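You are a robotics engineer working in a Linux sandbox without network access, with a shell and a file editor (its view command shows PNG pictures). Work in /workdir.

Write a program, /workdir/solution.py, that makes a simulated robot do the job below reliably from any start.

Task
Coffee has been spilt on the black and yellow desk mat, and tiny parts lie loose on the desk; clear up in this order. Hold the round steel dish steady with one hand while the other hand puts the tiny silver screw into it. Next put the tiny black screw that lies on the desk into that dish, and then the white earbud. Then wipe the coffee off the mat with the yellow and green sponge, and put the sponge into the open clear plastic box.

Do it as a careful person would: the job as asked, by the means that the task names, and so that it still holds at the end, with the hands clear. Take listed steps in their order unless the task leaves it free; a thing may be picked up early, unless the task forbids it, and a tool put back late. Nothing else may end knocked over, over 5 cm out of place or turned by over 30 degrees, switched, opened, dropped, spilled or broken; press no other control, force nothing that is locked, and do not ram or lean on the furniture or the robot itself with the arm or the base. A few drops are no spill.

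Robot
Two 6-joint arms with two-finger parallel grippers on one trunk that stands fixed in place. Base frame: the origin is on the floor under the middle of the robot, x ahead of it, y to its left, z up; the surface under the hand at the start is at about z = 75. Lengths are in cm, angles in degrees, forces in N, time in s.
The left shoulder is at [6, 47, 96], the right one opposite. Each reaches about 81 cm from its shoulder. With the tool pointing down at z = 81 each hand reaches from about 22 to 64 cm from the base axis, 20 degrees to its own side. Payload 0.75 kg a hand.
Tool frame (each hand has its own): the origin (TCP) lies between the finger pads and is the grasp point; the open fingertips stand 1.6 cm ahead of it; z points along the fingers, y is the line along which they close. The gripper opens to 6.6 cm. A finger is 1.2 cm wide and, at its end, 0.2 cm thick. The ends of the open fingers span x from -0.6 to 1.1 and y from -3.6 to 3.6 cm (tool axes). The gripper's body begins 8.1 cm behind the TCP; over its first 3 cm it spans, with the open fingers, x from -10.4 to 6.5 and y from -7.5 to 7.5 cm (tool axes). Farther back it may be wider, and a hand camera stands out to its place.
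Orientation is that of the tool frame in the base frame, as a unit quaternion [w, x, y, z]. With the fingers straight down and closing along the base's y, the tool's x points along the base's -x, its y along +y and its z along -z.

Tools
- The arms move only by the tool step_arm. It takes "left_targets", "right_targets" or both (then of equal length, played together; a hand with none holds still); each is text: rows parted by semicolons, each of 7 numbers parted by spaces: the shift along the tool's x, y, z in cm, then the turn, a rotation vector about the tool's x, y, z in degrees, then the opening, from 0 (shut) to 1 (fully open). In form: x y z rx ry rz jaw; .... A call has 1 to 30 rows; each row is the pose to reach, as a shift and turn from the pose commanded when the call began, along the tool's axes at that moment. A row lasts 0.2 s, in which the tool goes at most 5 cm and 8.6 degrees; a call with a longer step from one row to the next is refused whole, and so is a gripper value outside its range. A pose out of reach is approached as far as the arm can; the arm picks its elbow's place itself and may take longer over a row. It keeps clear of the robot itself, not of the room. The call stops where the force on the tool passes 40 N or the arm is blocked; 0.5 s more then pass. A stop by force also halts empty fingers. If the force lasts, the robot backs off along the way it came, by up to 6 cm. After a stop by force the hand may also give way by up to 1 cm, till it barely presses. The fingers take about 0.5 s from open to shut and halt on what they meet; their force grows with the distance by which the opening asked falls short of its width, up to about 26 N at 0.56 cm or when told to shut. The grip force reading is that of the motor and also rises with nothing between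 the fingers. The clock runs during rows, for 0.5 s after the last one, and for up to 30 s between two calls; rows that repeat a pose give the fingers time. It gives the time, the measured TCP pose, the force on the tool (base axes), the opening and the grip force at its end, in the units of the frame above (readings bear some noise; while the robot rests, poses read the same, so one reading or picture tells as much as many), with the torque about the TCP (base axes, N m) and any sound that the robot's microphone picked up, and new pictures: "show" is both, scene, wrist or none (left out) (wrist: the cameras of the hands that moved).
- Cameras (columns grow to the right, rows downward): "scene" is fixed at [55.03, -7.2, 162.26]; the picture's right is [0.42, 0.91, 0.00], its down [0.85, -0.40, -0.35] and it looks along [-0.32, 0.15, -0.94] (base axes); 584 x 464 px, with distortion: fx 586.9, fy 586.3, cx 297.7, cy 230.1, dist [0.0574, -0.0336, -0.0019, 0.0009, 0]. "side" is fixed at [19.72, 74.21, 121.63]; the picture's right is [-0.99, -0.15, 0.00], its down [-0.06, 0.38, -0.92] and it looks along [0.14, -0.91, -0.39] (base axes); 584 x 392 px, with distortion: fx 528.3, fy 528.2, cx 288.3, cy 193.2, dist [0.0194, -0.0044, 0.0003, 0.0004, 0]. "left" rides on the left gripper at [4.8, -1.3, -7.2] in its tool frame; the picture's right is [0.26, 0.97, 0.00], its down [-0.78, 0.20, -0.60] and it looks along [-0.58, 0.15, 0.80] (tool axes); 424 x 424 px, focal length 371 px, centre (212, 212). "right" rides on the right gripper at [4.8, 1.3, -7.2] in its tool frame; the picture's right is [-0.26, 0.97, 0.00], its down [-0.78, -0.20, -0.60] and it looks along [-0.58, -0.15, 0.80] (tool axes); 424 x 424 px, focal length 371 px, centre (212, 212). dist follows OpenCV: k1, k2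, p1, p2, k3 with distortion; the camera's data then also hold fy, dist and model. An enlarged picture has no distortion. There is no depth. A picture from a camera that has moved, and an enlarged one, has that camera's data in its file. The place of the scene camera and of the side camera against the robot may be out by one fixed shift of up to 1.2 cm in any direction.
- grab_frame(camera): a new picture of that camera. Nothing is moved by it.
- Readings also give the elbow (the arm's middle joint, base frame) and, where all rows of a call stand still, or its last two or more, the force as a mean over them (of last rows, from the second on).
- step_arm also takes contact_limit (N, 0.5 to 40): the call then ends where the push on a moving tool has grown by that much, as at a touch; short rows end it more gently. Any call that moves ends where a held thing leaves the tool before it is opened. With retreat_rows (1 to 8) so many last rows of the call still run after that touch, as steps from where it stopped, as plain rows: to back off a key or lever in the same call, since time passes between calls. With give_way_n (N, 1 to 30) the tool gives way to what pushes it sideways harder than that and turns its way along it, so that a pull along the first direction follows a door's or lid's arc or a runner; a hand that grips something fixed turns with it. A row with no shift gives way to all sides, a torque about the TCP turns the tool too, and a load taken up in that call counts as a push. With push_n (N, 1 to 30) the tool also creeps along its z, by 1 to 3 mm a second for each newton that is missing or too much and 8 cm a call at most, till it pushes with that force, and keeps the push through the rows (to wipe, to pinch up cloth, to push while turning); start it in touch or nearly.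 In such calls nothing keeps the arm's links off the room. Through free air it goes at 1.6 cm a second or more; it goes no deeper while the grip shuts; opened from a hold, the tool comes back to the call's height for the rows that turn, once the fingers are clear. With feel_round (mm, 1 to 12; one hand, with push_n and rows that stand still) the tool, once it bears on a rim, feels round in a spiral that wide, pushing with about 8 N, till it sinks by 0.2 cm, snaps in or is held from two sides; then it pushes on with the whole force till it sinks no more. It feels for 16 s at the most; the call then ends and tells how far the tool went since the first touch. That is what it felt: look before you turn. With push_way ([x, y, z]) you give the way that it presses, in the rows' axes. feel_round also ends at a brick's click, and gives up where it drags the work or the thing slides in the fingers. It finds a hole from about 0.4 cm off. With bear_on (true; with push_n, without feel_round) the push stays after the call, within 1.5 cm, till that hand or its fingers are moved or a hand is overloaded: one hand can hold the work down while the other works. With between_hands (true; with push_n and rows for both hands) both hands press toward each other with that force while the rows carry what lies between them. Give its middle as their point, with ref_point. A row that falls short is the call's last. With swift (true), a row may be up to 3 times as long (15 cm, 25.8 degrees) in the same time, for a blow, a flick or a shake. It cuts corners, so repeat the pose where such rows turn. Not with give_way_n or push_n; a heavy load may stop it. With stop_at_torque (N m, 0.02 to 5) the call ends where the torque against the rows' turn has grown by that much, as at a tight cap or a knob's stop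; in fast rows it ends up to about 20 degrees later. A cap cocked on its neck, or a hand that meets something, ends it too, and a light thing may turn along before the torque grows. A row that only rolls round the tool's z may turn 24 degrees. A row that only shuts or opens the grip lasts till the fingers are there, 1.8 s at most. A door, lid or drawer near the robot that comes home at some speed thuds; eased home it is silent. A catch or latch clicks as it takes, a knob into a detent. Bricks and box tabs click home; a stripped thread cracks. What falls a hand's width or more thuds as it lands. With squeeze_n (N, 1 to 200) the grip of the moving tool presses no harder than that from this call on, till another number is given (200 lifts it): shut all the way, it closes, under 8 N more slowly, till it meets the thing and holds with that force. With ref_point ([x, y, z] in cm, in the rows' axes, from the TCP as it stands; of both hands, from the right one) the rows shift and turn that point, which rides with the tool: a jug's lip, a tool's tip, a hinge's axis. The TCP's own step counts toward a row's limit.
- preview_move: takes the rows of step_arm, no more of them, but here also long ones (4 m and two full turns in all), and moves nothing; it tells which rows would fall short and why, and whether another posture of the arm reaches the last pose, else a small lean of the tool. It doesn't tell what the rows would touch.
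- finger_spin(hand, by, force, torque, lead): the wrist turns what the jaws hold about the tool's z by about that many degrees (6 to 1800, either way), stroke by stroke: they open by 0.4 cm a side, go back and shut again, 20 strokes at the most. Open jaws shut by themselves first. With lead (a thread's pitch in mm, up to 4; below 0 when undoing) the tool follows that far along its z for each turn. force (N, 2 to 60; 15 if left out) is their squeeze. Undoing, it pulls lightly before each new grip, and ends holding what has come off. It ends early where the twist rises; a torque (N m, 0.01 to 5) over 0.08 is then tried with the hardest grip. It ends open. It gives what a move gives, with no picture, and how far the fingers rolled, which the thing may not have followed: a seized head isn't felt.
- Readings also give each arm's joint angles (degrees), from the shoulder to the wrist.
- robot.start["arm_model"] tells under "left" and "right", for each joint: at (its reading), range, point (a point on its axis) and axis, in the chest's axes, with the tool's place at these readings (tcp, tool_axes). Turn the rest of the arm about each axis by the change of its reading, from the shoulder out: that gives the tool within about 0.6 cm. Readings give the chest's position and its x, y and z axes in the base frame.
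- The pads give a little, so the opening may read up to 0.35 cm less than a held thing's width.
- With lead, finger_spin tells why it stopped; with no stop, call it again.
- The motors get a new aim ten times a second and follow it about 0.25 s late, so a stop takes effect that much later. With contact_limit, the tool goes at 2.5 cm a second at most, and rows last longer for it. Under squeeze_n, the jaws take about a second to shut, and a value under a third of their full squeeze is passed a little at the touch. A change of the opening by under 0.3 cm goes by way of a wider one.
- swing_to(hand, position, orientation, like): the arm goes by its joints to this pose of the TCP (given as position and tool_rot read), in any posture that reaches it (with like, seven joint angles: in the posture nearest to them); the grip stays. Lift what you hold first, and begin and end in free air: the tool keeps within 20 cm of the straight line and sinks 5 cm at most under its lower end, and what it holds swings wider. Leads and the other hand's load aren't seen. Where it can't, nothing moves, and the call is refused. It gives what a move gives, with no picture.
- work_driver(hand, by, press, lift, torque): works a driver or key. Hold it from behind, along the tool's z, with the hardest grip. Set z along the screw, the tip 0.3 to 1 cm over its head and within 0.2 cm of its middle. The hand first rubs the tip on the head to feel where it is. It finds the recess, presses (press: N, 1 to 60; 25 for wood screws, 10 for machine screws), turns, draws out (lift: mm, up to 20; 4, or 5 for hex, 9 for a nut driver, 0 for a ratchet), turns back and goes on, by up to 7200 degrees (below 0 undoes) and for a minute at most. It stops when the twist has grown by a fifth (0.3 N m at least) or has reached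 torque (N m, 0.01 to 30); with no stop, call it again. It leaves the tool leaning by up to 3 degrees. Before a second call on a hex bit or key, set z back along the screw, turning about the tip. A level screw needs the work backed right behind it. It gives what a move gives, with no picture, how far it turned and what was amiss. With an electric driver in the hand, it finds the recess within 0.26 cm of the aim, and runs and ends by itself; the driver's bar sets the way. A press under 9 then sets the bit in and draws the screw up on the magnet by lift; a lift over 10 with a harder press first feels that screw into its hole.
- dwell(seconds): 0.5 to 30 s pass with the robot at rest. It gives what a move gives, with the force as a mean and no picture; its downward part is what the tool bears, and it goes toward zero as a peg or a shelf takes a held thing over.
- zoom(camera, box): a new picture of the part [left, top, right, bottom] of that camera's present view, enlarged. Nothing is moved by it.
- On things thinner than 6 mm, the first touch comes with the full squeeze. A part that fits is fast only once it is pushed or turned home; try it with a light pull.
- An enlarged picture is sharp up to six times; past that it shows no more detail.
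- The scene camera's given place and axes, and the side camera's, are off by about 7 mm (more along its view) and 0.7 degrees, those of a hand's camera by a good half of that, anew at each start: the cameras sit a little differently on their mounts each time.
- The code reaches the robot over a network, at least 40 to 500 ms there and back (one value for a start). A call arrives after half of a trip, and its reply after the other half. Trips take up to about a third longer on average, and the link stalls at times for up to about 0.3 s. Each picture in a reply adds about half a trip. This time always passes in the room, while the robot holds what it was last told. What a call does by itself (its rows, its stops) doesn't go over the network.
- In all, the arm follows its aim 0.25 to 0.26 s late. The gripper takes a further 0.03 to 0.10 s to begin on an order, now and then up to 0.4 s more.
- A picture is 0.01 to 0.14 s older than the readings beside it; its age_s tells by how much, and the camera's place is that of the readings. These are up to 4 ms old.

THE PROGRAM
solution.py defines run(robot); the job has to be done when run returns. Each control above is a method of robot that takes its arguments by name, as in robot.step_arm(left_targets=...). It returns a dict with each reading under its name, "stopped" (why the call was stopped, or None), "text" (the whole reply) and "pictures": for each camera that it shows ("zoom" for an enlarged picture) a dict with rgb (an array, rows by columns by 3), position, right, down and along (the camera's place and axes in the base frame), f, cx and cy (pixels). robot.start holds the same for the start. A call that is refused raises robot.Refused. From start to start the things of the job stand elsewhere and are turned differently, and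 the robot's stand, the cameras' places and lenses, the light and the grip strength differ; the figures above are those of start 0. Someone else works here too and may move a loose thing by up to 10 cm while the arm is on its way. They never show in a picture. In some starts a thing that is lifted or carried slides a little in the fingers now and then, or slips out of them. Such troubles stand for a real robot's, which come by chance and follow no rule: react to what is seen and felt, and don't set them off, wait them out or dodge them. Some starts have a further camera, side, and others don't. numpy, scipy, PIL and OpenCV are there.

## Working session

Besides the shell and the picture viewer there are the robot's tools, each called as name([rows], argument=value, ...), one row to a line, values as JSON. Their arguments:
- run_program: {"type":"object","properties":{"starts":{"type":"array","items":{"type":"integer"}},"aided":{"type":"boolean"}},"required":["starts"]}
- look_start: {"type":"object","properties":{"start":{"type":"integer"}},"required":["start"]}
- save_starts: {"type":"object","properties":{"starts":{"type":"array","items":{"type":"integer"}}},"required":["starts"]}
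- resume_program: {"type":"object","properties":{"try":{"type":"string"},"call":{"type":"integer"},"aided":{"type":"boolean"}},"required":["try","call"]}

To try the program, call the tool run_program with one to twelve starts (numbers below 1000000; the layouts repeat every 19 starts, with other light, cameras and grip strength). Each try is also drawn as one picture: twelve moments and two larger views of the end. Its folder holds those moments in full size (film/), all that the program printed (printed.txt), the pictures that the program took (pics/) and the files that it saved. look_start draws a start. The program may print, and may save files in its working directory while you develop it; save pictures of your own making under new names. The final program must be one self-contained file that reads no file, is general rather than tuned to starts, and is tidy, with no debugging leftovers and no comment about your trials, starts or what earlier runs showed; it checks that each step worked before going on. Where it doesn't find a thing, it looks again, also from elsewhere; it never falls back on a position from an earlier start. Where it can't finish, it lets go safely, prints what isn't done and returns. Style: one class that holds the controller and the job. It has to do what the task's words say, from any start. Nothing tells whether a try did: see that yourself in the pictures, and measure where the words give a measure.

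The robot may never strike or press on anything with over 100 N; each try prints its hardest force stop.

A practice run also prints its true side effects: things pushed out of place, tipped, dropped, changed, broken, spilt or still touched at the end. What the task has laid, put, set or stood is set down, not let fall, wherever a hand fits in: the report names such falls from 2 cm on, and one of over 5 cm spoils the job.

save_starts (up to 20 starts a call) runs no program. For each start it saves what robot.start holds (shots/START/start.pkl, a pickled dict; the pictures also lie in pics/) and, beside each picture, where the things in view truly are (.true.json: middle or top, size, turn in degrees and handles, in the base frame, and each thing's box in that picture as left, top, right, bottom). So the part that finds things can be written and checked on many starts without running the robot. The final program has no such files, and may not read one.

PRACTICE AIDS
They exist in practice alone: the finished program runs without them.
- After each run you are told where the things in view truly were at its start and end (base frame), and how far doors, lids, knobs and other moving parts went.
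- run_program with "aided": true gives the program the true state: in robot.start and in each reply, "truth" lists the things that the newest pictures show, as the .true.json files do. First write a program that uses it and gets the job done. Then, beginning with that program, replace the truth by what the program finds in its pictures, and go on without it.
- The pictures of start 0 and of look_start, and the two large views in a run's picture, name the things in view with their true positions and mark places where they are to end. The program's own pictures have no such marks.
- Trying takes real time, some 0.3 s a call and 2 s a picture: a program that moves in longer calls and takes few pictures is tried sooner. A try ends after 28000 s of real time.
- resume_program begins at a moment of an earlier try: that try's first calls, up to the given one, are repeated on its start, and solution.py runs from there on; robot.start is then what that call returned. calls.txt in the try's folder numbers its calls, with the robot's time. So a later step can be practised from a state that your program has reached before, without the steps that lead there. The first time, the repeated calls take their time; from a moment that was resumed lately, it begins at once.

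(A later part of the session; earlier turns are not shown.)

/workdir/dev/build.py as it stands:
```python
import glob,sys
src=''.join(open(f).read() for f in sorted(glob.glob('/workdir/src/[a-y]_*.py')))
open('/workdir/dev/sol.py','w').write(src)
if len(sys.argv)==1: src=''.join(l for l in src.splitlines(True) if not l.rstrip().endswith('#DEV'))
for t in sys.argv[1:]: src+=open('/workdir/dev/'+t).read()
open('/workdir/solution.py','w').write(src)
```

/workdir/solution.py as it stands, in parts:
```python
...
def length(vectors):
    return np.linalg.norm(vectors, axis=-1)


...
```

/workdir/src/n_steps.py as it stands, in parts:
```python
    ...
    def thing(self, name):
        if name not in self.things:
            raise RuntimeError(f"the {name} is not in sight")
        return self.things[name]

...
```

```bash
cd /workdir; sed -n 1,260p src/n_steps.py
```

```text
    # -------- the map of the desk

    def survey(self):
        """Look the desk over with all cameras and map what is on it."""
        tours = [self.tour(arm) for arm in self.arms]
        tiles = self.scene_tiles()
        if not self.calibrated:
            self.wood = {views[0].camera: wood_hue(views) for views in (tiles, *tours)}
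            self.calibrate([self.placed(tile) for tile in tiles], tours)
        self.chart([self.placed(view) for view in tiles + tours[0] + tours[1]])

    def chart(self, views):
        found = {"dish": find_rim(views, WORK_AREA, DISH), "box": find_rim(views, WORK_AREA, BOX),
                 "sponge": find_sponge(views, WORK_AREA)}
        views = [without(view, filter(None, found.values())) for view in views]
        self.coffee = find_coffee(views, self.wiped or WORK_AREA)
        for name in self.loose:
            if name == "earbud":
                found[name] = find_earbud(views, ROLLING_AREA)
            else:
                found[name] = find_screw(views, WORK_AREA, black=name == "black screw")
            views = [without(view, filter(None, [found[name]])) for view in views]
        self.things = {name: thing for name, thing in found.items() if thing}
        print("chart", {n: (t.place, round(t.yaw), round(t.score, 2)) for n, t in self.things.items()}, self.coffee is not None and (self.coffee.mean(0), len(self.coffee)))  #DEV

    def thing(self, name):
        if name not in self.things:
            raise RuntimeError(f"the {name} is not in sight")
        return self.things[name]

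    def look_at(self, place, radius, *arms):
        return [self.scene_close_up(around(place, radius)), *map(self.hand_view, arms)]

    def has_moved(self, name, *arms):
        """Whether the cameras clearly show the dish or the box in a new place, which is then mapped."""
        thing = self.thing(name)
        found = find_rim(self.look_at(thing.place, 19, *arms), around(thing.place, 19), thing.shape)
        print("follow", name, found and (found.place - thing.place, round(found.yaw - thing.yaw), found.score))  #DEV
        if found and found.score > 0.55 and 0.6 < length(found.place - thing.place) < 12:
            self.things[name] = found
        return self.things[name] is not thing

    def confirmed(self, name, seen):
        """A thing as the hand over it sees it. Unseen, it counts only once a second survey has found it there."""
        thing = self.thing(name)
        print("seen", seen and (seen.place - thing.place, round(seen.yaw - thing.yaw), seen.score, seen.shade))  #DEV
        if seen and length(seen.place - thing.place) < 1.2 and abs(np.sin(np.radians(seen.yaw - thing.yaw))) < 0.5:
            return seen
        if length(thing.place - self.doubted) < 0.6:
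            return thing
        self.doubted = thing.place
        raise RuntimeError(f"the {name} is not seen where it was")

    # -------- planning

    def choose(self, arm, poses, costs, opening, ignore=(), balls=NO_BALLS):
        """The cheapest of the poses that is in reach and has room, and its cost."""
        poses[:, 5] = (poses[:, 5] - arm.easy_yaw + 180) % 360 - 180 + arm.easy_yaw
        twist = abs(poses[:, 5] - arm.easy_yaw)
        costs = np.where((stretch(arm, poses) < REACH - 0.6) & (twist < 125), costs + (twist / 100) ** 2, np.inf)
        best = None, np.inf
        for batch in np.array_split(np.argsort(costs), len(costs) // 400 + 1):
            if costs[batch[0]] >= best[1]:
                break
            body = arm_at(arm, poses[batch], opening)
            bulky = body[:, body[0, :, 3] > 0]
            backed = bulky - 7 * at_level(axes_of(poses[batch])[:, None, :, 2], 0)
            hard = np.min([(bulky[..., 2] - bulky[..., 3]).min(1) - DESK - 3, gap_to_balls(body, balls),
                           gap_to_balls(backed, balls)], 0)
            room = np.min([hard, *(gap_to_thing(body, thing) + SPONGE_GIVE * (thing.shape is SPONGE)
                                   for name, thing in self.things.items() if name not in ignore)], 0)
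            total = np.where((hard > -0.3) & (room > -1), costs[batch] + 10 * np.maximum(0.8 - room, 0) ** 2, np.inf)
            if total.min() < best[1]:
                best = poses[batch[np.argmin(total)]], total.min()
        return best

    def plan_pick(self, arm, name, balls=NO_BALLS):
        """Pose, cost and opening for gripping a part that lies on the desk."""
        part, plans = self.thing(name), []
        for opening, extra in ((3.4, 1.0), (4.4, 0.0)) if part.shape is EARBUD else ((1.3, 1.0), (2.0, 0.0)):
            if part.shape is EARBUD:
                poses = poses_from([part.place], [DESK + EARBUD_RADIUS], leans(40, 4), range(0, 360, 20))
                poses[:, :3] += 0.65 * axes_of(poses)[..., 2]
                poses[:, 2] = np.maximum(poses[:, 2], resting_on(poses, opening, DESK + 0.2)[:, 2])
                costs, ease = extra, (20, 14)
            else:
                skews = np.add.outer([0, 180], range(-30, 31, 10)).ravel()
                poses = poses_from([part.place + 0.5 * heading(part.yaw)], [DESK + 0.3], leans(32, 4), part.yaw + skews)
                poses[:, :3] += 0.3 * axes_of(poses)[..., 2]
                poses = resting_on(poses, opening, DESK)
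                costs, ease = extra + (((poses[:, 5] - part.yaw + 90) % 180 - 90) / 20) ** 2, (14, 10)
            costs = costs + (np.degrees(np.arcsin(abs(axes_of(poses)[:, 2, :2]))) / ease).sum(1) ** 2
            plans.append((*self.choose(arm, poses, costs, opening, [name], balls), opening))
        return min(plans, key=lambda plan: plan[1])

    def plan_drop(self, arm, yaw, opening, balls=NO_BALLS):
        """Pose and cost for letting a part go just over the floor of the dish."""
        dish = self.thing("dish")
        spots = np.vstack([[0, 0], 2.6 * heading(np.arange(0, 360, 45))])
        poses = poses_from(dish.place + spots, [DISH_FLOOR], leans(42, 7), yaw + np.arange(-120, 121, 30))
        poses = resting_on(poses, opening, DISH_FLOOR + 0.45)
        offsets = poses[:, :2] - dish.place
        costs = (length(poses[:, 3:5]) / 25) ** 2 + (length(offsets) / 4) ** 2 + ((poses[:, 5] - yaw) / 150) ** 2
        costs += ~shows_over_rim(self.scene, dish, poses[:, :2])
        for spot in self.spots.values():
            costs += np.maximum(2.6 - length(offsets - spot), 0) ** 2
        ring = heading(np.arange(0, 360, 5))
        levels = (7.3, DISH.top), (6.6, DISH_FLOOR + 1)
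        wall = np.vstack([at_level(dish.place + radius * ring, z) for radius, z in levels])
        return self.choose(arm, poses, costs, opening, ["dish"], np.vstack([at_level(wall, 0.8), balls]))

    def plan_holds(self, arm):
        """Poses and costs for pinching the rim of the dish at various places on the arm's side."""
        for way in arm.side * np.array([90, 120, 60, 150, 30]):
            rim = self.thing("dish").place + 7.25 * heading(way)
            poses = poses_from([rim], [DISH.top - 0.1], [RIM_LEAN * heading(way)], [way - 90, way + 90])
            poses[:, :3] += axes_of(poses)[..., 2]
            pose, cost = self.choose(arm, poses, abs(heading(way)[0]), RIM_OPENING, ["dish"])
            if pose is not None:
                yield pose, cost

    def plan_stowing(self, name, steadied):
        """Choose the hand that takes the part, its poses, and where the other hand holds the dish."""
        best = SimpleNamespace(cost=np.inf)
        for least, arm in sorted(((self.plan_pick(arm, name)[1], arm) for arm in self.arms), key=lambda pair: pair[0]):
            helper = self.other(arm)
            for hold, hold_cost in self.plan_holds(helper) if steadied else [(None, 0)]:
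                if least + hold_cost >= best.cost:
                    continue
                balls = arm_at(helper, hold, RIM_OPENING) + [0, 0, 0, 1.3] if steadied else NO_BALLS
                pick, pick_cost, opening = self.plan_pick(arm, name, balls)
                drop, drop_cost = (None, np.inf) if pick is None else self.plan_drop(arm, pick[5], opening, balls)
                if hold_cost + pick_cost + drop_cost >= best.cost:
                    continue
                over_pick, over_drop = backed_to(pick, HOVER), backed_to(drop, HOVER)
                busy = swept_by(arm, [arm.home, at_height(over_pick, CRUISE), pick, over_pick, over_drop, drop,
                                      at_height(over_drop, CRUISE + 2), arm.home], opening)
                if gap_to_balls(busy, balls) > -0.8:
                    best = SimpleNamespace(cost=hold_cost + pick_cost + drop_cost, arm=arm, pick=pick, opening=opening,
                                           drop=drop, hold=hold, busy=busy)
        return best

    def room_to_slide(self, goal):
        """How close the dish would come to any other thing on its way to this place."""
        path = np.linspace(self.thing("dish").place, goal, 8)[1:]
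        return min((gap_to_thing(at_level(at_level(path, thing.shape.top), DISH.corner), thing)
                    for thing in self.things.values() if thing.shape is not DISH), default=np.inf)

    def plan_slide(self, name, steadied):
        """A place near by for the dish, at which the part can be put into it."""
        dish, best = self.thing("dish"), (None, np.inf)
        lane = dish.place[0], *DISH_LANE
        for distance, way in product((4, 7, 10), range(0, 360, 30)):
            goal = dish.place + distance * heading(way)
            if min(lane) - 0.1 < goal[0] < max(lane) + 0.1 and self.room_to_slide(goal) > 0.8:
                self.things["dish"] = changed(dish, place=goal)
                cost = self.plan_stowing(name, steadied).cost + distance / 5
                self.things["dish"] = dish
                best = min(best, (goal, cost), key=lambda plan: plan[1])
        if best[0] is None:
            raise RuntimeError(f"neither hand can bring the {name} to the dish")
        return best[0]

    def watch(self, arm, place, busy):
        """Have the idle hand keep a place in view, from beside the space that the other arm needs."""
        ways, distances, tilts = poses_from(range(0, 360, 10), [30, 35, 40, 45], [0, 10, 20, 30]).T
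        poses = np.c_[np.zeros((len(ways), 3)), -tilts[:, None] * heading(ways), ways]
        axes = axes_of(poses)
        eye = at_level(place, DESK + 3) - distances[:, None] * (axes @ arm.camera_axes @ [0, -0.22, 1])
        poses[:, :3] = eye - axes @ (arm.camera_place - TIP)
        aside = (poses[:, 0] > 24) & ((poses[:, 1] - place[1]) * arm.side > 0)
        costs = np.where(aside, (distances - 30) / 10 + tilts / 15, np.inf)
        pose = self.choose(arm, poses, costs, OPEN, (), busy + [0, 0, 0, 3])[0]
        print("watch", pose)  #DEV
        self.move(arm, arm.home if pose is None else pose, opening=OPEN)

    # -------- the small parts

    def holds(self, arm):
        least, most = arm.hold.widths
        return least <= self.width(arm) <= most and self.force(arm) > 1.5

    def note_spot(self, arm):
        """Remember where a thing leaves the fingers, if that is over the dish."""
        spot = self.pose(arm)[:2] - self.thing("dish").place
        if length(spot) < DISH.corner:
            self.spots[arm.hold.name] = spot

    def carry(self, arm, *path, speed=1.3, free=True):
        for pose in path:
            for _ in range(ATTEMPTS):
                arrived = self.move(arm, pose, speed=speed, free=free)
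                print("carry", self.pose(arm), self.width(arm), self.reading[arm.name + "_grasp_force"], self.reading["stopped"])  #DEV
                if not self.holds(arm):
                    self.note_spot(arm)
                    raise RuntimeError(f"the {arm.hold.name} is not in the fingers")
                if arrived:
                    break
            else:
                raise RuntimeError(f"the {arm.hold.name} keeps slipping")

    def hold_dish(self, arm, pose):
        self.hover(arm, pose, RIM_OPENING)
        if self.has_moved("dish", arm):
            raise RuntimeError("the dish has been moved")
        self.descend(arm, pose)
        arm.hold = SimpleNamespace(name="dish", pose=pose, opening=RIM_OPENING, widths=(0.05, 1.2))
        self.grip(arm, 0.0, squeeze=7)
        print("dish", self.pose(arm) - pose, self.width(arm), self.force(arm))  #DEV
        if not self.holds(arm):
            raise RuntimeError("the fingers missed the rim of the dish")

    def slide_dish(self, goal):
        start = self.thing("dish").place
        holds = [(arm, pose, cost) for arm in self.arms for pose, cost in self.plan_holds(arm)
                 if stretch(arm, shifted(pose, *(goal - start))) < REACH]
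        if not holds or self.room_to_slide(goal) < -0.5:
            raise RuntimeError("the dish cannot be slid")
        arm, pose, _ = min(holds, key=lambda hold: hold[2])
        self.hold_dish(arm, pose)
        self.dish_home = start if self.dish_home is None else self.dish_home
        self.grip(arm, 0.0, squeeze=18)
        self.carry(arm, shifted(self.pose(arm), *(goal - start)), speed=0.5)
        self.clear_hands()
        if not self.has_moved("dish") or length(self.thing("dish").place - goal) > 2:
            raise RuntimeError("the dish has not slid to its place")

    def return_dish(self):
        self.has_moved("dish")
        if length(self.thing("dish").place - self.dish_home) > 2:
            self.slide_dish(self.dish_home)

    def pick_up(self, arm, name, pose, opening):
        part = self.thing(name)
        self.hover(arm, pose, opening)
        if not self.other(arm).hold and self.has_moved("dish", self.other(arm)):
            raise RuntimeError("the dish has been moved")
        view = without(self.hand_view(arm), [thing for thing in self.things.values() if thing is not part])
        area = around(part.place, 5)
        if part.shape is EARBUD:
            pose = shifted(pose, *(self.confirmed(name, find_earbud([view], area)).place - part.place))
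            self.descend(arm, pose)
            arm.hold = SimpleNamespace(name=name, pose=shifted(pose, z=0.2), opening=opening, widths=(0.6, 3.0))
            self.grip(arm, 0.0, squeeze=12)
        else:
            hidden = not in_sight(view, at_level(part.place + heading(np.arange(0, 360, 45)), DESK)).all()
            seen = min(screws_in(view, area), key=lambda screw: length(screw.place - part.place),
                       default=part if hidden else None)
            skid = 0.2 * heading(bearing(pose[:2] - arm.shoulder[:2]))      # of the fingertips, as they bear down
            pose = shifted(pose, *(self.confirmed(name, seen).place - part.place - skid))
            self.descend(arm, shifted(pose, z=-PRELOAD - 0.08 * self.setbacks))
            print("touch", self.pose(arm) - pose)  #DEV
            self.hand_view(arm)  #DEV
            arm.hold = SimpleNamespace(name=name, pose=shifted(pose, z=0.2), opening=opening, widths=(0.13, 1.7))
            self.pinch(arm, 1.5 * (pose[2] - resting_on(pose, 0.3, DESK)[2]))
        print("gripped", self.pose(arm) - pose, self.width(arm), self.force(arm))  #DEV
        if not self.holds(arm):
            raise RuntimeError(f"the fingers missed the {name}")
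        del self.things[name]
```

```bash
cd /workdir; sed -n 260,500p src/n_steps.py
```

```text
        del self.things[name]

    def set_into_dish(self, arm, pose):
        helper, opening = self.other(arm), arm.hold.opening
        for _ in range(4):
            for height in (DISH.top + 1.8, HOVER + 0.8):
                path = [backed_to(self.pose(arm), height), backed_to(pose, height)]
                if "box" not in self.things or gap_to_thing(swept_by(arm, path, opening), self.things["box"]) > 0.5:
                    break
            self.carry(arm, *path)
            if helper.hold and not self.holds(helper):
                raise RuntimeError("the dish is no longer held")
            if helper.hold or not self.has_moved("dish", helper):
                break
            pose = self.plan_drop(arm, pose[5], opening)[0]
            if pose is None:
                raise RuntimeError("the dish has been moved out of reach")
            self.watch(helper, pose[:2], swept_by(arm, [path[-1], backed_to(pose, HOVER), pose], opening))
        self.carry(arm, backed_to(pose, pose[2] + 1.3), speed=1.0)
        self.carry(arm, pose, speed=0.6, free=False)
        self.note_spot(arm)
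        arm.hold = None
        self.grip(arm, self.width(arm) + 1.0)

    def dish_clutter(self):
        self.has_moved("dish")
        dish = self.thing("dish")
        return clutter_in(self.scene_close_up(around(dish.place, 9)), dish)

    def stow(self, name, steadied=False):
        """Put a part into the dish. It is in once the dish shows it, or once it was left there and is off the desk."""
        left_in_dish = name in self.spots and name not in self.things
        if name in self.things:
            self.spots.pop(name, None)
            self.clutter = min(self.clutter, self.dish_clutter())
            plan = self.plan_stowing(name, steadied)
            if plan.cost == np.inf:
                self.slide_dish(self.plan_slide(name, steadied))
                raise RuntimeError("the dish had to be slid within reach")
            print("plan", name, plan.arm.name, plan.pick, plan.opening, plan.drop, plan.hold, round(plan.cost, 1))  #DEV
            if steadied:
                self.hold_dish(self.other(plan.arm), plan.hold)
            else:
                self.watch(self.other(plan.arm), self.thing("dish").place, plan.busy)
            self.pick_up(plan.arm, name, plan.pick, plan.opening)
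            self.set_into_dish(plan.arm, plan.drop)
            self.clear_hands()
        print("clutter", self.clutter, self.dish_clutter())  #DEV
        if not left_in_dish and self.dish_clutter() < self.clutter + 0.6:
            raise RuntimeError(f"the {name} is not in sight")
        self.loose.remove(name)
        self.clutter = np.inf

    # -------- the sponge

    def take_sponge(self, arm, yaw):
        """The sponge is as wide as the open hand: one finger goes down first and nudges it in under the other."""
        sponge = self.thing("sponge")
        self.hover(arm, np.r_[sponge.place - 4 * heading(yaw), DESK, 0, 0, yaw], OPEN, HOVER + 2.5)
        seen = self.confirmed("sponge", find_sponge([self.hand_view(arm)], around(sponge.place, 12)))
        yaw = aligned(yaw, seen.yaw)
        middle = seen.place + SPONGE_OFFSET * heading(yaw)
        del self.things["sponge"]

        def tilted(side, angle, out, z):
            across = side * heading(yaw + 90)
            reach, rise = OPEN / 2 * heading(angle)
            return np.r_[middle + across * (OPEN / 2 + out - reach), z + rise, across * angle, yaw]

        def way_in(side):
            brink = SPONGE.top - 0.6
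            stages = (14, 0.6, brink), (14, -0.2, brink), (0, -0.7, brink), (0, -1.0, SPONGE_GRIP)
            return np.array([tilted(side, *stage) for stage in stages])

        def room(side):
            gaps = [gap_to_thing(hand_at(way_in(side), OPEN), thing).min() for thing in self.things.values()]
            liking = 0.1 * heading(yaw + 90)[1] * side * arm.side * (-1) ** self.setbacks
            return min(*gaps, 1.0, REACH - stretch(arm, way_in(side)).max()) + liking

        first, *rest = way_in(max((-1, 1), key=room))
        print("room", room(-1), room(1))  #DEV
        self.move(arm, at_height(first, HOVER + 0.8), speed=1.3)
        self.move(arm, shifted(first, z=1.5), speed=1.0)
        self.move(arm, first, speed=0.6)
        self.move(arm, *rest, speed=0.6)
        arm.hold = SimpleNamespace(name="sponge", pose=shifted(rest[-1], z=1.8), opening=OPEN, widths=(2.0, 5.8))
        self.grip(arm, 0.0, squeeze=9)
        self.carry(arm, shifted(rest[-1], z=2.5))

    def wipe(self, arm, depth):
        centre = (self.coffee.min(0) + self.coffee.max(0)) / 2
        near, far = (np.r_[centre + [SPONGE_OFFSET, side * arm.side * STROKE], SPONGE_GRIP - depth, 0, 0, 0]
                     for side in (-1, 1))
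        height = max(self.pose(arm)[2], near[2] + 2.6)
        path = swept_by(arm, [self.pose(arm), at_height(near, height)], OPEN)
        if any(gap_to_thing(path[path[:, 2] < height + 1], thing) < 3 for thing in self.things.values()):
            height = max(height, BOX.top + 3)
            self.carry(arm, at_height(self.pose(arm), height))
        self.carry(arm, at_height(near, height), shifted(near, z=1.4))
        self.wiped = self.wiped or around(centre, 9)
        self.carry(arm, near, far, near, far, near, speed=0.8, free=False)

    def over_box(self, arm):
        """The pose for letting the sponge go: any deeper, and the open fingers would jam in the rim."""
        box = self.thing("box")
        yaw = aligned(arm.easy_yaw, box.yaw)
        return np.r_[box.place + SPONGE_OFFSET * heading(yaw), BOX.top - 0.1, -20 * heading(yaw), yaw]

    def bring_to_box(self, arm):
        height = BOX.top + 4.2
        level = at_height(self.over_box(arm) * [1, 1, 1, 0, 0, 1], height)
        self.carry(arm, at_height(self.pose(arm), height), level)

    def inspect_mat(self, arm):
        """Look for coffee that is left."""
        helper, middle = self.other(arm), self.coffee.mean(0)
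        views = self.look_at(middle, 14, helper)
        print("cover", [in_sight(v, at_level(self.coffee, MAT)).mean() for v in views])  #DEV
        if np.any([in_sight(view, at_level(self.coffee, MAT)) for view in views], 0).mean() < 0.9:
            raise RuntimeError("the wiped place is hidden by the arm")
        self.coffee = find_coffee(views, self.wiped)
        print("coffee", self.coffee is not None and (self.coffee.mean(0), len(self.coffee)))  #DEV

    def set_into_box(self, arm):
        for _ in range(4):
            if not self.has_moved("box", self.other(arm)):
                break
            self.bring_to_box(arm)
        pose = self.over_box(arm)
        self.carry(arm, shifted(pose, z=1.5), pose, speed=0.8)
        arm.hold.pose = pose
        self.let_go(arm)

    def inspect_box(self, arm):
        """Look into the box. The fingers leave it half shut, since open ones could lift it by its rim."""
        box = self.thing("box")
        pose = self.over_box(arm)
        self.hover(arm, shifted(pose, *(-3 * heading(pose[5]))) * [1, 1, 1, 0, 0, 1], height=CRUISE)
        self.grip(arm, OPEN)
        seen = find_sponge([self.hand_view(arm)], around(box.place, 12))
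        print("boxed", seen and (seen.place - box.place, round(seen.yaw - box.yaw), seen.score))  #DEV
        if not seen or not lies_in(seen, box):
            raise RuntimeError("the sponge does not lie in the box")

    def mop_up(self):
        box, sponge = self.thing("box"), self.thing("sponge")
        if self.coffee is None and not self.wiped:
            raise RuntimeError("the coffee is not in sight")
        if not lies_in(sponge, box):
            spill = sponge.place if self.coffee is None else self.coffee.mean(0)
            arm = min(self.arms, key=lambda arm: length([sponge.place, spill, box.place] - arm.shoulder[:2]).max())
            yaw = aligned(arm.easy_yaw, sponge.yaw)
            stops = [np.r_[sponge.place + shift * heading(yaw), z, lean * heading(yaw + 90), yaw]
                     for shift, z, lean in ((-4, CRUISE, 0), (1, HOVER, 14), (1, HOVER, -14), (1, SPONGE_GRIP, 0))]
            stops += [np.r_[spill, HOVER, 0, 0, 0], at_height(self.over_box(arm), CRUISE) * [1, 1, 1, 0, 0, 1]]
            self.watch(self.other(arm), (box.place + spill) / 2, swept_by(arm, stops, OPEN))
            self.take_sponge(arm, yaw)
            for depth in (0.2, 0.4, 0.6, 0.8):
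                if self.coffee is not None:
                    self.wipe(arm, depth)
                self.bring_to_box(arm)
                if self.coffee is not None:
                    self.inspect_mat(arm)
                if self.coffee is None:
                    break
            else:
                raise RuntimeError("coffee is left on the mat")
            self.set_into_box(arm)
            self.inspect_box(arm)
            self.clear_hands()
        if self.coffee is not None:
            raise RuntimeError("coffee is left on the mat")

    # -------- the whole job

    def let_go(self, arm):
        """Open the hand. The sponge may cling to the open fingers, so they feel for it and open again."""
        hold = arm.hold
        self.grip(arm, hold.opening)
        for _ in range(5 if hold.name == "sponge" else 0):
            print("let go", self.pose(arm) - hold.pose, self.width(arm))  #DEV
            self.grip(arm, 4.5)
            if not self.holds(arm):
                break
            self.move(arm, shifted(self.pose(arm), z=0.3), speed=0.6)
            self.grip(arm, OPEN)
        arm.hold = None

    def clear_hands(self):
        """Put back what a hand still holds and park both arms; the hand on the dish goes last."""
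        for arm in sorted(self.arms, key=lambda arm: bool(arm.hold) and arm.hold.name == "dish"):
            if arm.hold and not self.holds(arm):
                arm.hold = None
            if arm.hold and arm.hold.name != "dish":
                here, home = self.pose(arm), arm.hold.pose
                if length((here - home)[:2]) > 2:
                    height = max(here[2], HOVER + 2 * (arm.hold.name == "sponge"))
                    self.move(arm, backed_to(here, height), backed_to(home, height), speed=1.3)
                self.descend(arm, home)
            if arm.hold:
                self.let_go(arm)
            self.park(arm)

    def succeeds(self, *actions):
        try:
            for action in actions:
                action()
        except (RuntimeError, ValueError, cv2.error, self.robot.Refused) as setback:
            print("Setback:", setback)
            print(__import__("traceback").format_exc() if type(setback) is not RuntimeError else "")  #DEV
            return False
        return True

    def attempt(self, step):
        """Try a step till it has worked, after each setback from a fresh map of the desk."""
        for setbacks in range(ATTEMPTS):
            self.setbacks = setbacks
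            fresh_start = [self.clear_hands, self.survey] if setbacks or not self.calibrated else []
            if self.succeeds(*fresh_start, step):
                return True
        return False

    def run(self):
        steps = {"put the silver screw into the steadied dish": lambda: self.stow("silver screw", steadied=True),
                 "put the black screw into the dish": lambda: self.stow("black screw"),
                 "put the earbud into the dish": lambda: self.stow("earbud"),
                 "wipe up the coffee and put the sponge into the box": self.mop_up}
        undone = list(steps)
        while undone and self.attempt(steps[undone[0]]):
            del undone[0]
        if self.dish_home is not None and not (self.succeeds(self.clear_hands) and self.attempt(self.return_dish)):
            undone.append("slide the dish back to its place")
        for _ in range(3):
            if self.succeeds(self.clear_hands):
                break
        print("Not done: " + "; ".join(undone) if undone else "The desk is cleared.")


def run(robot):
    DeskJob(robot).run()
```

```bash
cd /workdir/runs; python3 - <<'E'
import re,glob,numpy as np
rows=[]
for f in sorted(glob.glob('0[34]*/printed.txt')):
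    for l in open(f):
        if l.startswith('follow') or ' follow ' in l:
            m=re.search(r'follow (\w+) \(array\(\[\s*([-\d.e]+)\s*,\s*([-\d.e]+)\s*\]\), (-?\d+), ([\d.]+)',l)
            if m: rows.append((f.split('/')[0],m[1],np.hypot(float(m[2]),float(m[3])),float(m[5])))
            else: rows.append((f.split('/')[0],l.strip(),-1,0))
print(len(rows))
for r in rows:
    if r[2]>0.6 or r[3]<0.55: print(r[0],r[1],round(r[2],2),round(r[3],2))
E
```

```text
0
```

```bash
cd /workdir/dev; cat o.sh; sed -n 160,168p ../runs/043_start126292/calls.txt | cut -c1-400
```

```text
sed 's/array(//g; s/np.float[0-9]*(//g; s/\([0-9]\.[0-9][0-9]\)[0-9]*/\1/g; s/  */ /g; s/[()]//g' /workdir/runs/$1/out.txt
160 340.1 s grab_frame
161 342.8 s step_arm
162 344.9 s step_arm
163 345.0 s grab_frame
164 350.1 s step_arm
165 352.5 s step_arm
166 356.5 s step_arm
167 356.7 s zoom
168 356.9 s grab_frame
```

```bash
cd /workdir/runs; ls 043_start126292; grep -a follow 043_start835157/out.txt | head -5;  python3 - <<'E'
import re,glob,numpy as np
rows=[]
for f in sorted(glob.glob('0[34]*/out.txt')):
    for l in open(f):
        if 'follow' in l:
            nums=re.findall(r'-?\d+\.?\d*(?:e-?\d+)?',l.split('follow')[1].replace('float64','').replace('float32',''))
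            name=l.split('follow')[1].split()[0]
            if len(nums)>=4: rows.append((f.split('/')[0],name,np.hypot(float(nums[0]),float(nums[1])),float(nums[3])))
            else: rows.append((f.split('/')[0],l.strip(),-1,0))
print(len(rows))
for r in rows:
    if r[2]>0.6 or r[3]<0.55: print(r[0],r[1],round(r[2],2),round(r[3],2))
E
```

```text
calls.txt
film
film.png
log.pkl
out.txt
pics
printed.txt
solution.py
[59] follow dish (array([ 0.  , -0.02]), 0, 0.7416625465061675)
[64] follow dish (array([-0.49, -7.22]), -1, 0.5248184693090793)
[126] follow dish (array([-0.02, -0.02]), 0, 0.7401484722194678)
[131] follow dish (array([-0.02, -0.  ]), 0, 0.7539579987857665)
[153] follow dish (array([ 0.32, -0.02]), 0, 0.739153748148395)
638
031_start103 [483] follow box None -1 0
031_start104 dish 0.74 0.79
031_start104 dish 0.08 0.52
031_start104 box 0.24 0.5
031_start105 box 0.11 0.54
031_start110 box 5.39 0.41
031_start117 dish 0.2 0.44
031_start117 box 0.52 0.48
031_start124 box 0.25 0.5
031_start145 dish 9.83 0.53
031_start145 box 0.39 0.45
034_start169203 dish 0.17 0.5
034_start169203 box 0.17 0.5
034_start561600 dish 0.12 0.48
034_start618807 box 0.4 0.48
034_start710657 dish 0.64 0.77
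034_start710657 box 0.22 0.51
034_start80469 dish 0.33 0.46
034_start80469 box 0.32 0.52
034_start813240 box 0.26 0.49
037_start115943 dish 0.09 0.52
037_start72315 box 0.19 0.49
037_start918320 box 0.62 0.42
042_start1031 dish 8.07 0.75
042_start1031 dish 6.62 0.76
042_start1031 box 0.07 0.5
042_start1031 dish 6.55 0.73
042_start1033 dish 7.45 0.57
042_start1043 dish 8.01 0.7
042_start1043 dish 6.58 0.7
042_start1043 dish 0.11 0.43
042_start1043 dish 0.11 0.49
042_start1043 dish 0.35 0.52
042_start1043 box 0.16 0.48
042_start1043 dish 6.27 0.66
042_start660954 dish 8.24 0.75
042_start660954 dish 9.72 0.74
042_start660954 box 0.18 0.54
042_start660954 dish 9.77 0.74
043_start105933 box 0.22 0.5
043_start126292 dish 6.28 0.6
043_start126292 dish 0.76 0.75
043_start126292 box 0.24 0.5
043_start126614 dish 0.08 0.49
043_start126614 dish 0.09 0.48
043_start126614 box 0.13 0.5
043_start338986 dish 9.9 0.57
043_start338986 dish 9.76 0.75
043_start338986 box 0.17 0.54
043_start338986 dish 9.7 0.71
043_start574532 dish 0.45 0.54
043_start574532 box 0.12 0.52
043_start752516 dish 6.26 0.66
043_start752516 [161] follow dish None -1 0
043_start752516 dish 0.25 0.49
043_start752516 box 0.84 0.44
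043_start835157 dish 7.24 0.52
043_start835157 box 0.64 0.44
043_start853657 box 0.13 0.51
```

```bash
cd /workdir/dev; sh o.sh 031_start145 | cut -c1-220 | grep -a "follow\|Setback\|chart"; echo; sh o.sh 043_start752516 | cut -c1-220 | grep -a "follow\|Setback\|chart"; echo;  sh o.sh 043_start126292 | cut -c1-220 | grep -av carry
```

```text
[60] chart {'dish': [45.69, 0.68], 1, 0.73, 'box': [54.56, 15.72], 90, 0.59, 'sponge': [43.18, 19.22], 88, 0.89, 'earbud': [ 37.02, -11.69], 0, 3.25, 'black screw': [35.4 , 4.57], 169, 4.22, 'silver screw': [35.56, 7.08]
[61] follow dish [ 0.05, -0.01], 0, 0.81
[65] follow dish [ 4.06, -8.95], 3, 0.53
[68] Setback: the fingers missed the rim of the dish
[127] chart {'dish': [49.76, -8.38], 2, 0.71, 'box': [54.78, 15.7 ], 89, 0.55, 'sponge': [43.18, 19.2 ], 88, 0.9, 'earbud': [ 37.04, -11.66], 0, 3.24, 'black screw': [35.4 , 4.58], 169, 4.04, 'silver screw': [35.62, 7.05
[128] follow dish [ 0.06, -0.02], -1, 0.82
[132] follow dish [ 0.07, -0.02], -1, 0.81
[155] follow dish [0.25, 0.06], -2, 0.82
[156] follow dish [0.26, 0.05], 0, 0.82
[169] follow dish [0.2 , 0.02], 0, 0.74
[176] follow dish [0.26, 0.06], -2, 0.82
[177] follow dish [0.25, 0.06], -2, 0.82
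[188] follow dish [ 0.31, -0.03], -1, 0.58
[195] follow dish [0.26, 0.05], -2, 0.81
[220] follow box [-0.36, -0.16], 3, 0.45

[59] chart {'dish': [40.63, -3.95], 2, 0.73, 'box': [49.6 , 11.05], 90, 0.69, 'sponge': [38.84, 14.04], 107, 0.89, 'earbud': [ 37.15, -14.55], 0, 4.16, 'black screw': [38.07, 5.78], 58, 6.6, 'silver screw': [31.3 , 4.67]
[60] follow dish [ 0.02, -0.02], 1, 0.75
[65] follow dish [ 5.24, -3.43], 0, 0.66
[65] Setback: the dish has been moved
[123] chart {'dish': [45.82, -7.33], 1, 0.72, 'box': [49.6 , 11.15], 90, 0.66, 'sponge': [38.84, 14.05], 107, 0.9, 'earbud': [ 37.16, -14.56], 0, 4.63, 'black screw': [38.08, 5.76], 57, 8.72, 'silver screw': [31.3 , 4.63
[124] follow dish [ 0.02, -0.02], 1, 0.76
[129] follow dish [ 0.02, -0.02], 1, 0.77
[151] follow dish [-0.11, -0.08], 1, 0.76
[153] follow dish [-0.11, -0.08], 1, 0.76
[155] follow dish [-0.11, -0.08], 1, 0.76
[161] follow dish None
[170] follow dish [-0.05, -0.24], 0, 0.48
[177] follow dish [-0.11, -0.08], 1, 0.76
[179] follow dish [-0.11, -0.08], 1, 0.76
[181] follow dish [-0.11, -0.09], 1, 0.76
[187] follow dish [-0.1 , -0.09], 1, 0.74
[195] follow dish [-0.05, -0.13], 0, 0.65
[202] follow dish [-0.11, -0.08], 1, 0.75
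[204] follow dish [-0.11, -0.09], 1, 0.75
[228] follow box [ 0.74, -0.39], 0, 0.44

[58] chart {'dish': [40.95, -3.82], 2, 0.76, 'box': [49.84, 11.17], 90, 0.72, 'sponge': [34.62, 13.79], 61, 0.9, 'earbud': [ 33.09, -15.96], 0, 3.21, 'black screw': [42.91, 7.96], 210, 7.67, 'silver screw': [33.17, 5.57]
[59] follow dish [-0.01, -0.01], 1, 0.73
[60] plan silver screw left [ 32.81 5.92 75. 0. 0. -43.68] 2.0 [ 40.95 -3.82 77.28 -7. 28. -43.68] [ 40.95 -10.72 78.06 0. -20. 0. ] 1.7
[64] follow dish [-2.68, -5.68], 0, 0.59
[64] Setback: the dish has been moved
[64] 
[121] chart {'dish': [38.2 , -9.48], 2, 0.77, 'box': [49.78, 11.27], 90, 0.68, 'sponge': [34.62, 13.82], 61, 0.9, 'black screw': [42.91, 7.97], 211, 7.46, 'silver screw': [33.17, 5.62], 133, 4.36} [37.74, 26.63], 1109
[122] follow dish [ 0.02, -0.02], 0, 0.73
[123] plan silver screw left [ 32.83 5.99 75. 0. 0. -46.75] 2.0 [ 38.2 -9.48 77.33 0. 28. -46.75] [ 38.2 -16.38 78.06 0. -20. 0. ] 1.7
[127] follow dish [ 0.01, -0.02], 0, 0.75
[130] dish [ 0.37 0.17 0.16 -1.04 -0.6 0.75] 0.4 6.7
[133] seen [ 0.05, -0.06], -1, 0.57, -0.05
[135] touch [ 0.08 -0.07 -0. -0.4 0.22 0.31]
[137] gripped [ 0.27 -0.08 -0. -0.66 0.21 0.31] 0.56 8.3
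[149] follow dish [0.73, 0.2 ], 0, 0.75
[150] clutter 0.0 1.39
[151] follow dish [ 0.01, -0.01], 0, 0.74
[153] follow dish [ 0.01, -0.01], 0, 0.74
[154] plan black screw left [42.52 7.71 75.1 -8. 0. 10.67] 2.0 [ 37.09 -7.44 76.96 -7. 14. -49.33] None 3.0
[154] watch [ 39.94 -19.82 102.02 0. -0. 110. ]
[159] follow dish [-0.02, -0. ], -1, 0.73
[160] seen [0.07, 0.02], -1, 1.12, -1.49
[162] touch [-0.12 -0.02 0.08 0.04 0.07 0.31]
[164] gripped [ 0.11 0.07 0.11 -0.05 -0.17 0.31] 0.53 20.3
[168] follow dish [ 0.03, -0.08], 0, 0.56
[176] follow dish [ 0.01, -0.01], 0, 0.75
[177] clutter 1.42 3.50
[178] follow dish [ 0.01, -0.01], 0, 0.74
[180] follow dish [ 0.01, -0.01], 0, 0.75
[181] clutter inf 3.49
[182] follow dish [ 0.01, -0.01], 0, 0.74
[183] Setback: the earbud is not in sight
[183] 
[239] chart {'dish': [38.94, -9.24], 0, 0.77, 'box': [49.84, 11.3 ], 90, 0.68, 'sponge': [34.62, 13.81], 61, 0.9, 'earbud': [ 32.93, -16.08], 0, 2.64} [37.74, 26.63], 1109
[240] follow dish [ 0. , -0.04], 2, 0.75
[241] plan earbud right [ 33.07 -15.99 75.47 -12. -8. 40. ] 4.4 [ 37.1 -11.08 76.75 0. 0. 40. ] None 1.3
[241] watch [ 31.99 3.38 93.71 -6.84 18.79 -70. ]
[246] follow dish [-0.04, 0.01], 0, 0.77
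[247] seen [0.3 , 0.14], 0, 0.80, 0.0
[250] gripped [ 0. 0.18 -0. -0.11 -0.72 0.44] 2.38 10.7
[254] follow dish [ 0.05, -0.14], 3, 0.61
[261] follow dish [-0. , -0.04], 2, 0.73
[262] clutter 3.52 8.88
[263] follow dish [-0. , -0.04], 2, 0.73
[264] watch [ 36.92 -1.53 100.73 -3.47 -19.7 80. ]
[268] seen [0.06, 0.11], 0, 0.87, 0.0
[268] room 1.04 0.95
[285] cover [0.0, 1.0]
[285] coffee False
[287] follow box [ 0. , -0.24], 0, 0.49
[290] let go [ 0.03 0.11 -0.11 -0.21 0.3 -0.1 ] 6.57
[295] boxed [-0.08, -0.68], 1, 0.75
[297] The desk is cleared.
```

```bash
cd /workdir/dev; cat ed.py; cp -r ../src ../cache/src_043; python3 - <<'E'
p='/workdir/src/n_steps.py'
s=open(p).read()
a='''        if found and found.score > 0.55 and 0.6 < length(found.place - thing.place) < 12:
'''
b='''        shift = length(found.place - thing.place) if found else 0
        if 0.6 < shift < 12 and found.score > (0.47 if shift > 2 else 0.55):
'''
assert s.count(a)==1
s=s.replace(a,b)
open(p,'w').write(s)
E
python3 build.py; awk 'length>120' ../solution.py; grep -n "DEV\|truth\|open(" ../solution.py; wc -l ../solution.py; python3 -m pyflakes ../solution.py 2>&1 | head; grep -n "print(" ../solution.py; cp ../solution.py ../cache/final_044.py
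```

```text
def edit(p,*pairs):
    p='/workdir/src/'+p; s=open(p).read()
    for a,b in pairs:
        assert s.count(a)==1,(p,a,s.count(a)); s=s.replace(a,b)
    open(p,'w').write(s)
def between(p,a,b,new):
    p='/workdir/src/'+p; s=open(p).read(); i=s.index(a); k=s.index(b,i) if b else len(s); open(p,'w').write(s[:i]+new+s[k:])
1440 ../solution.py
python3.13: No module named pyflakes
1410:            print("Setback:", setback)
1436:        print("Not done: " + "; ".join(undone) if undone else "The desk is cleared.")
```

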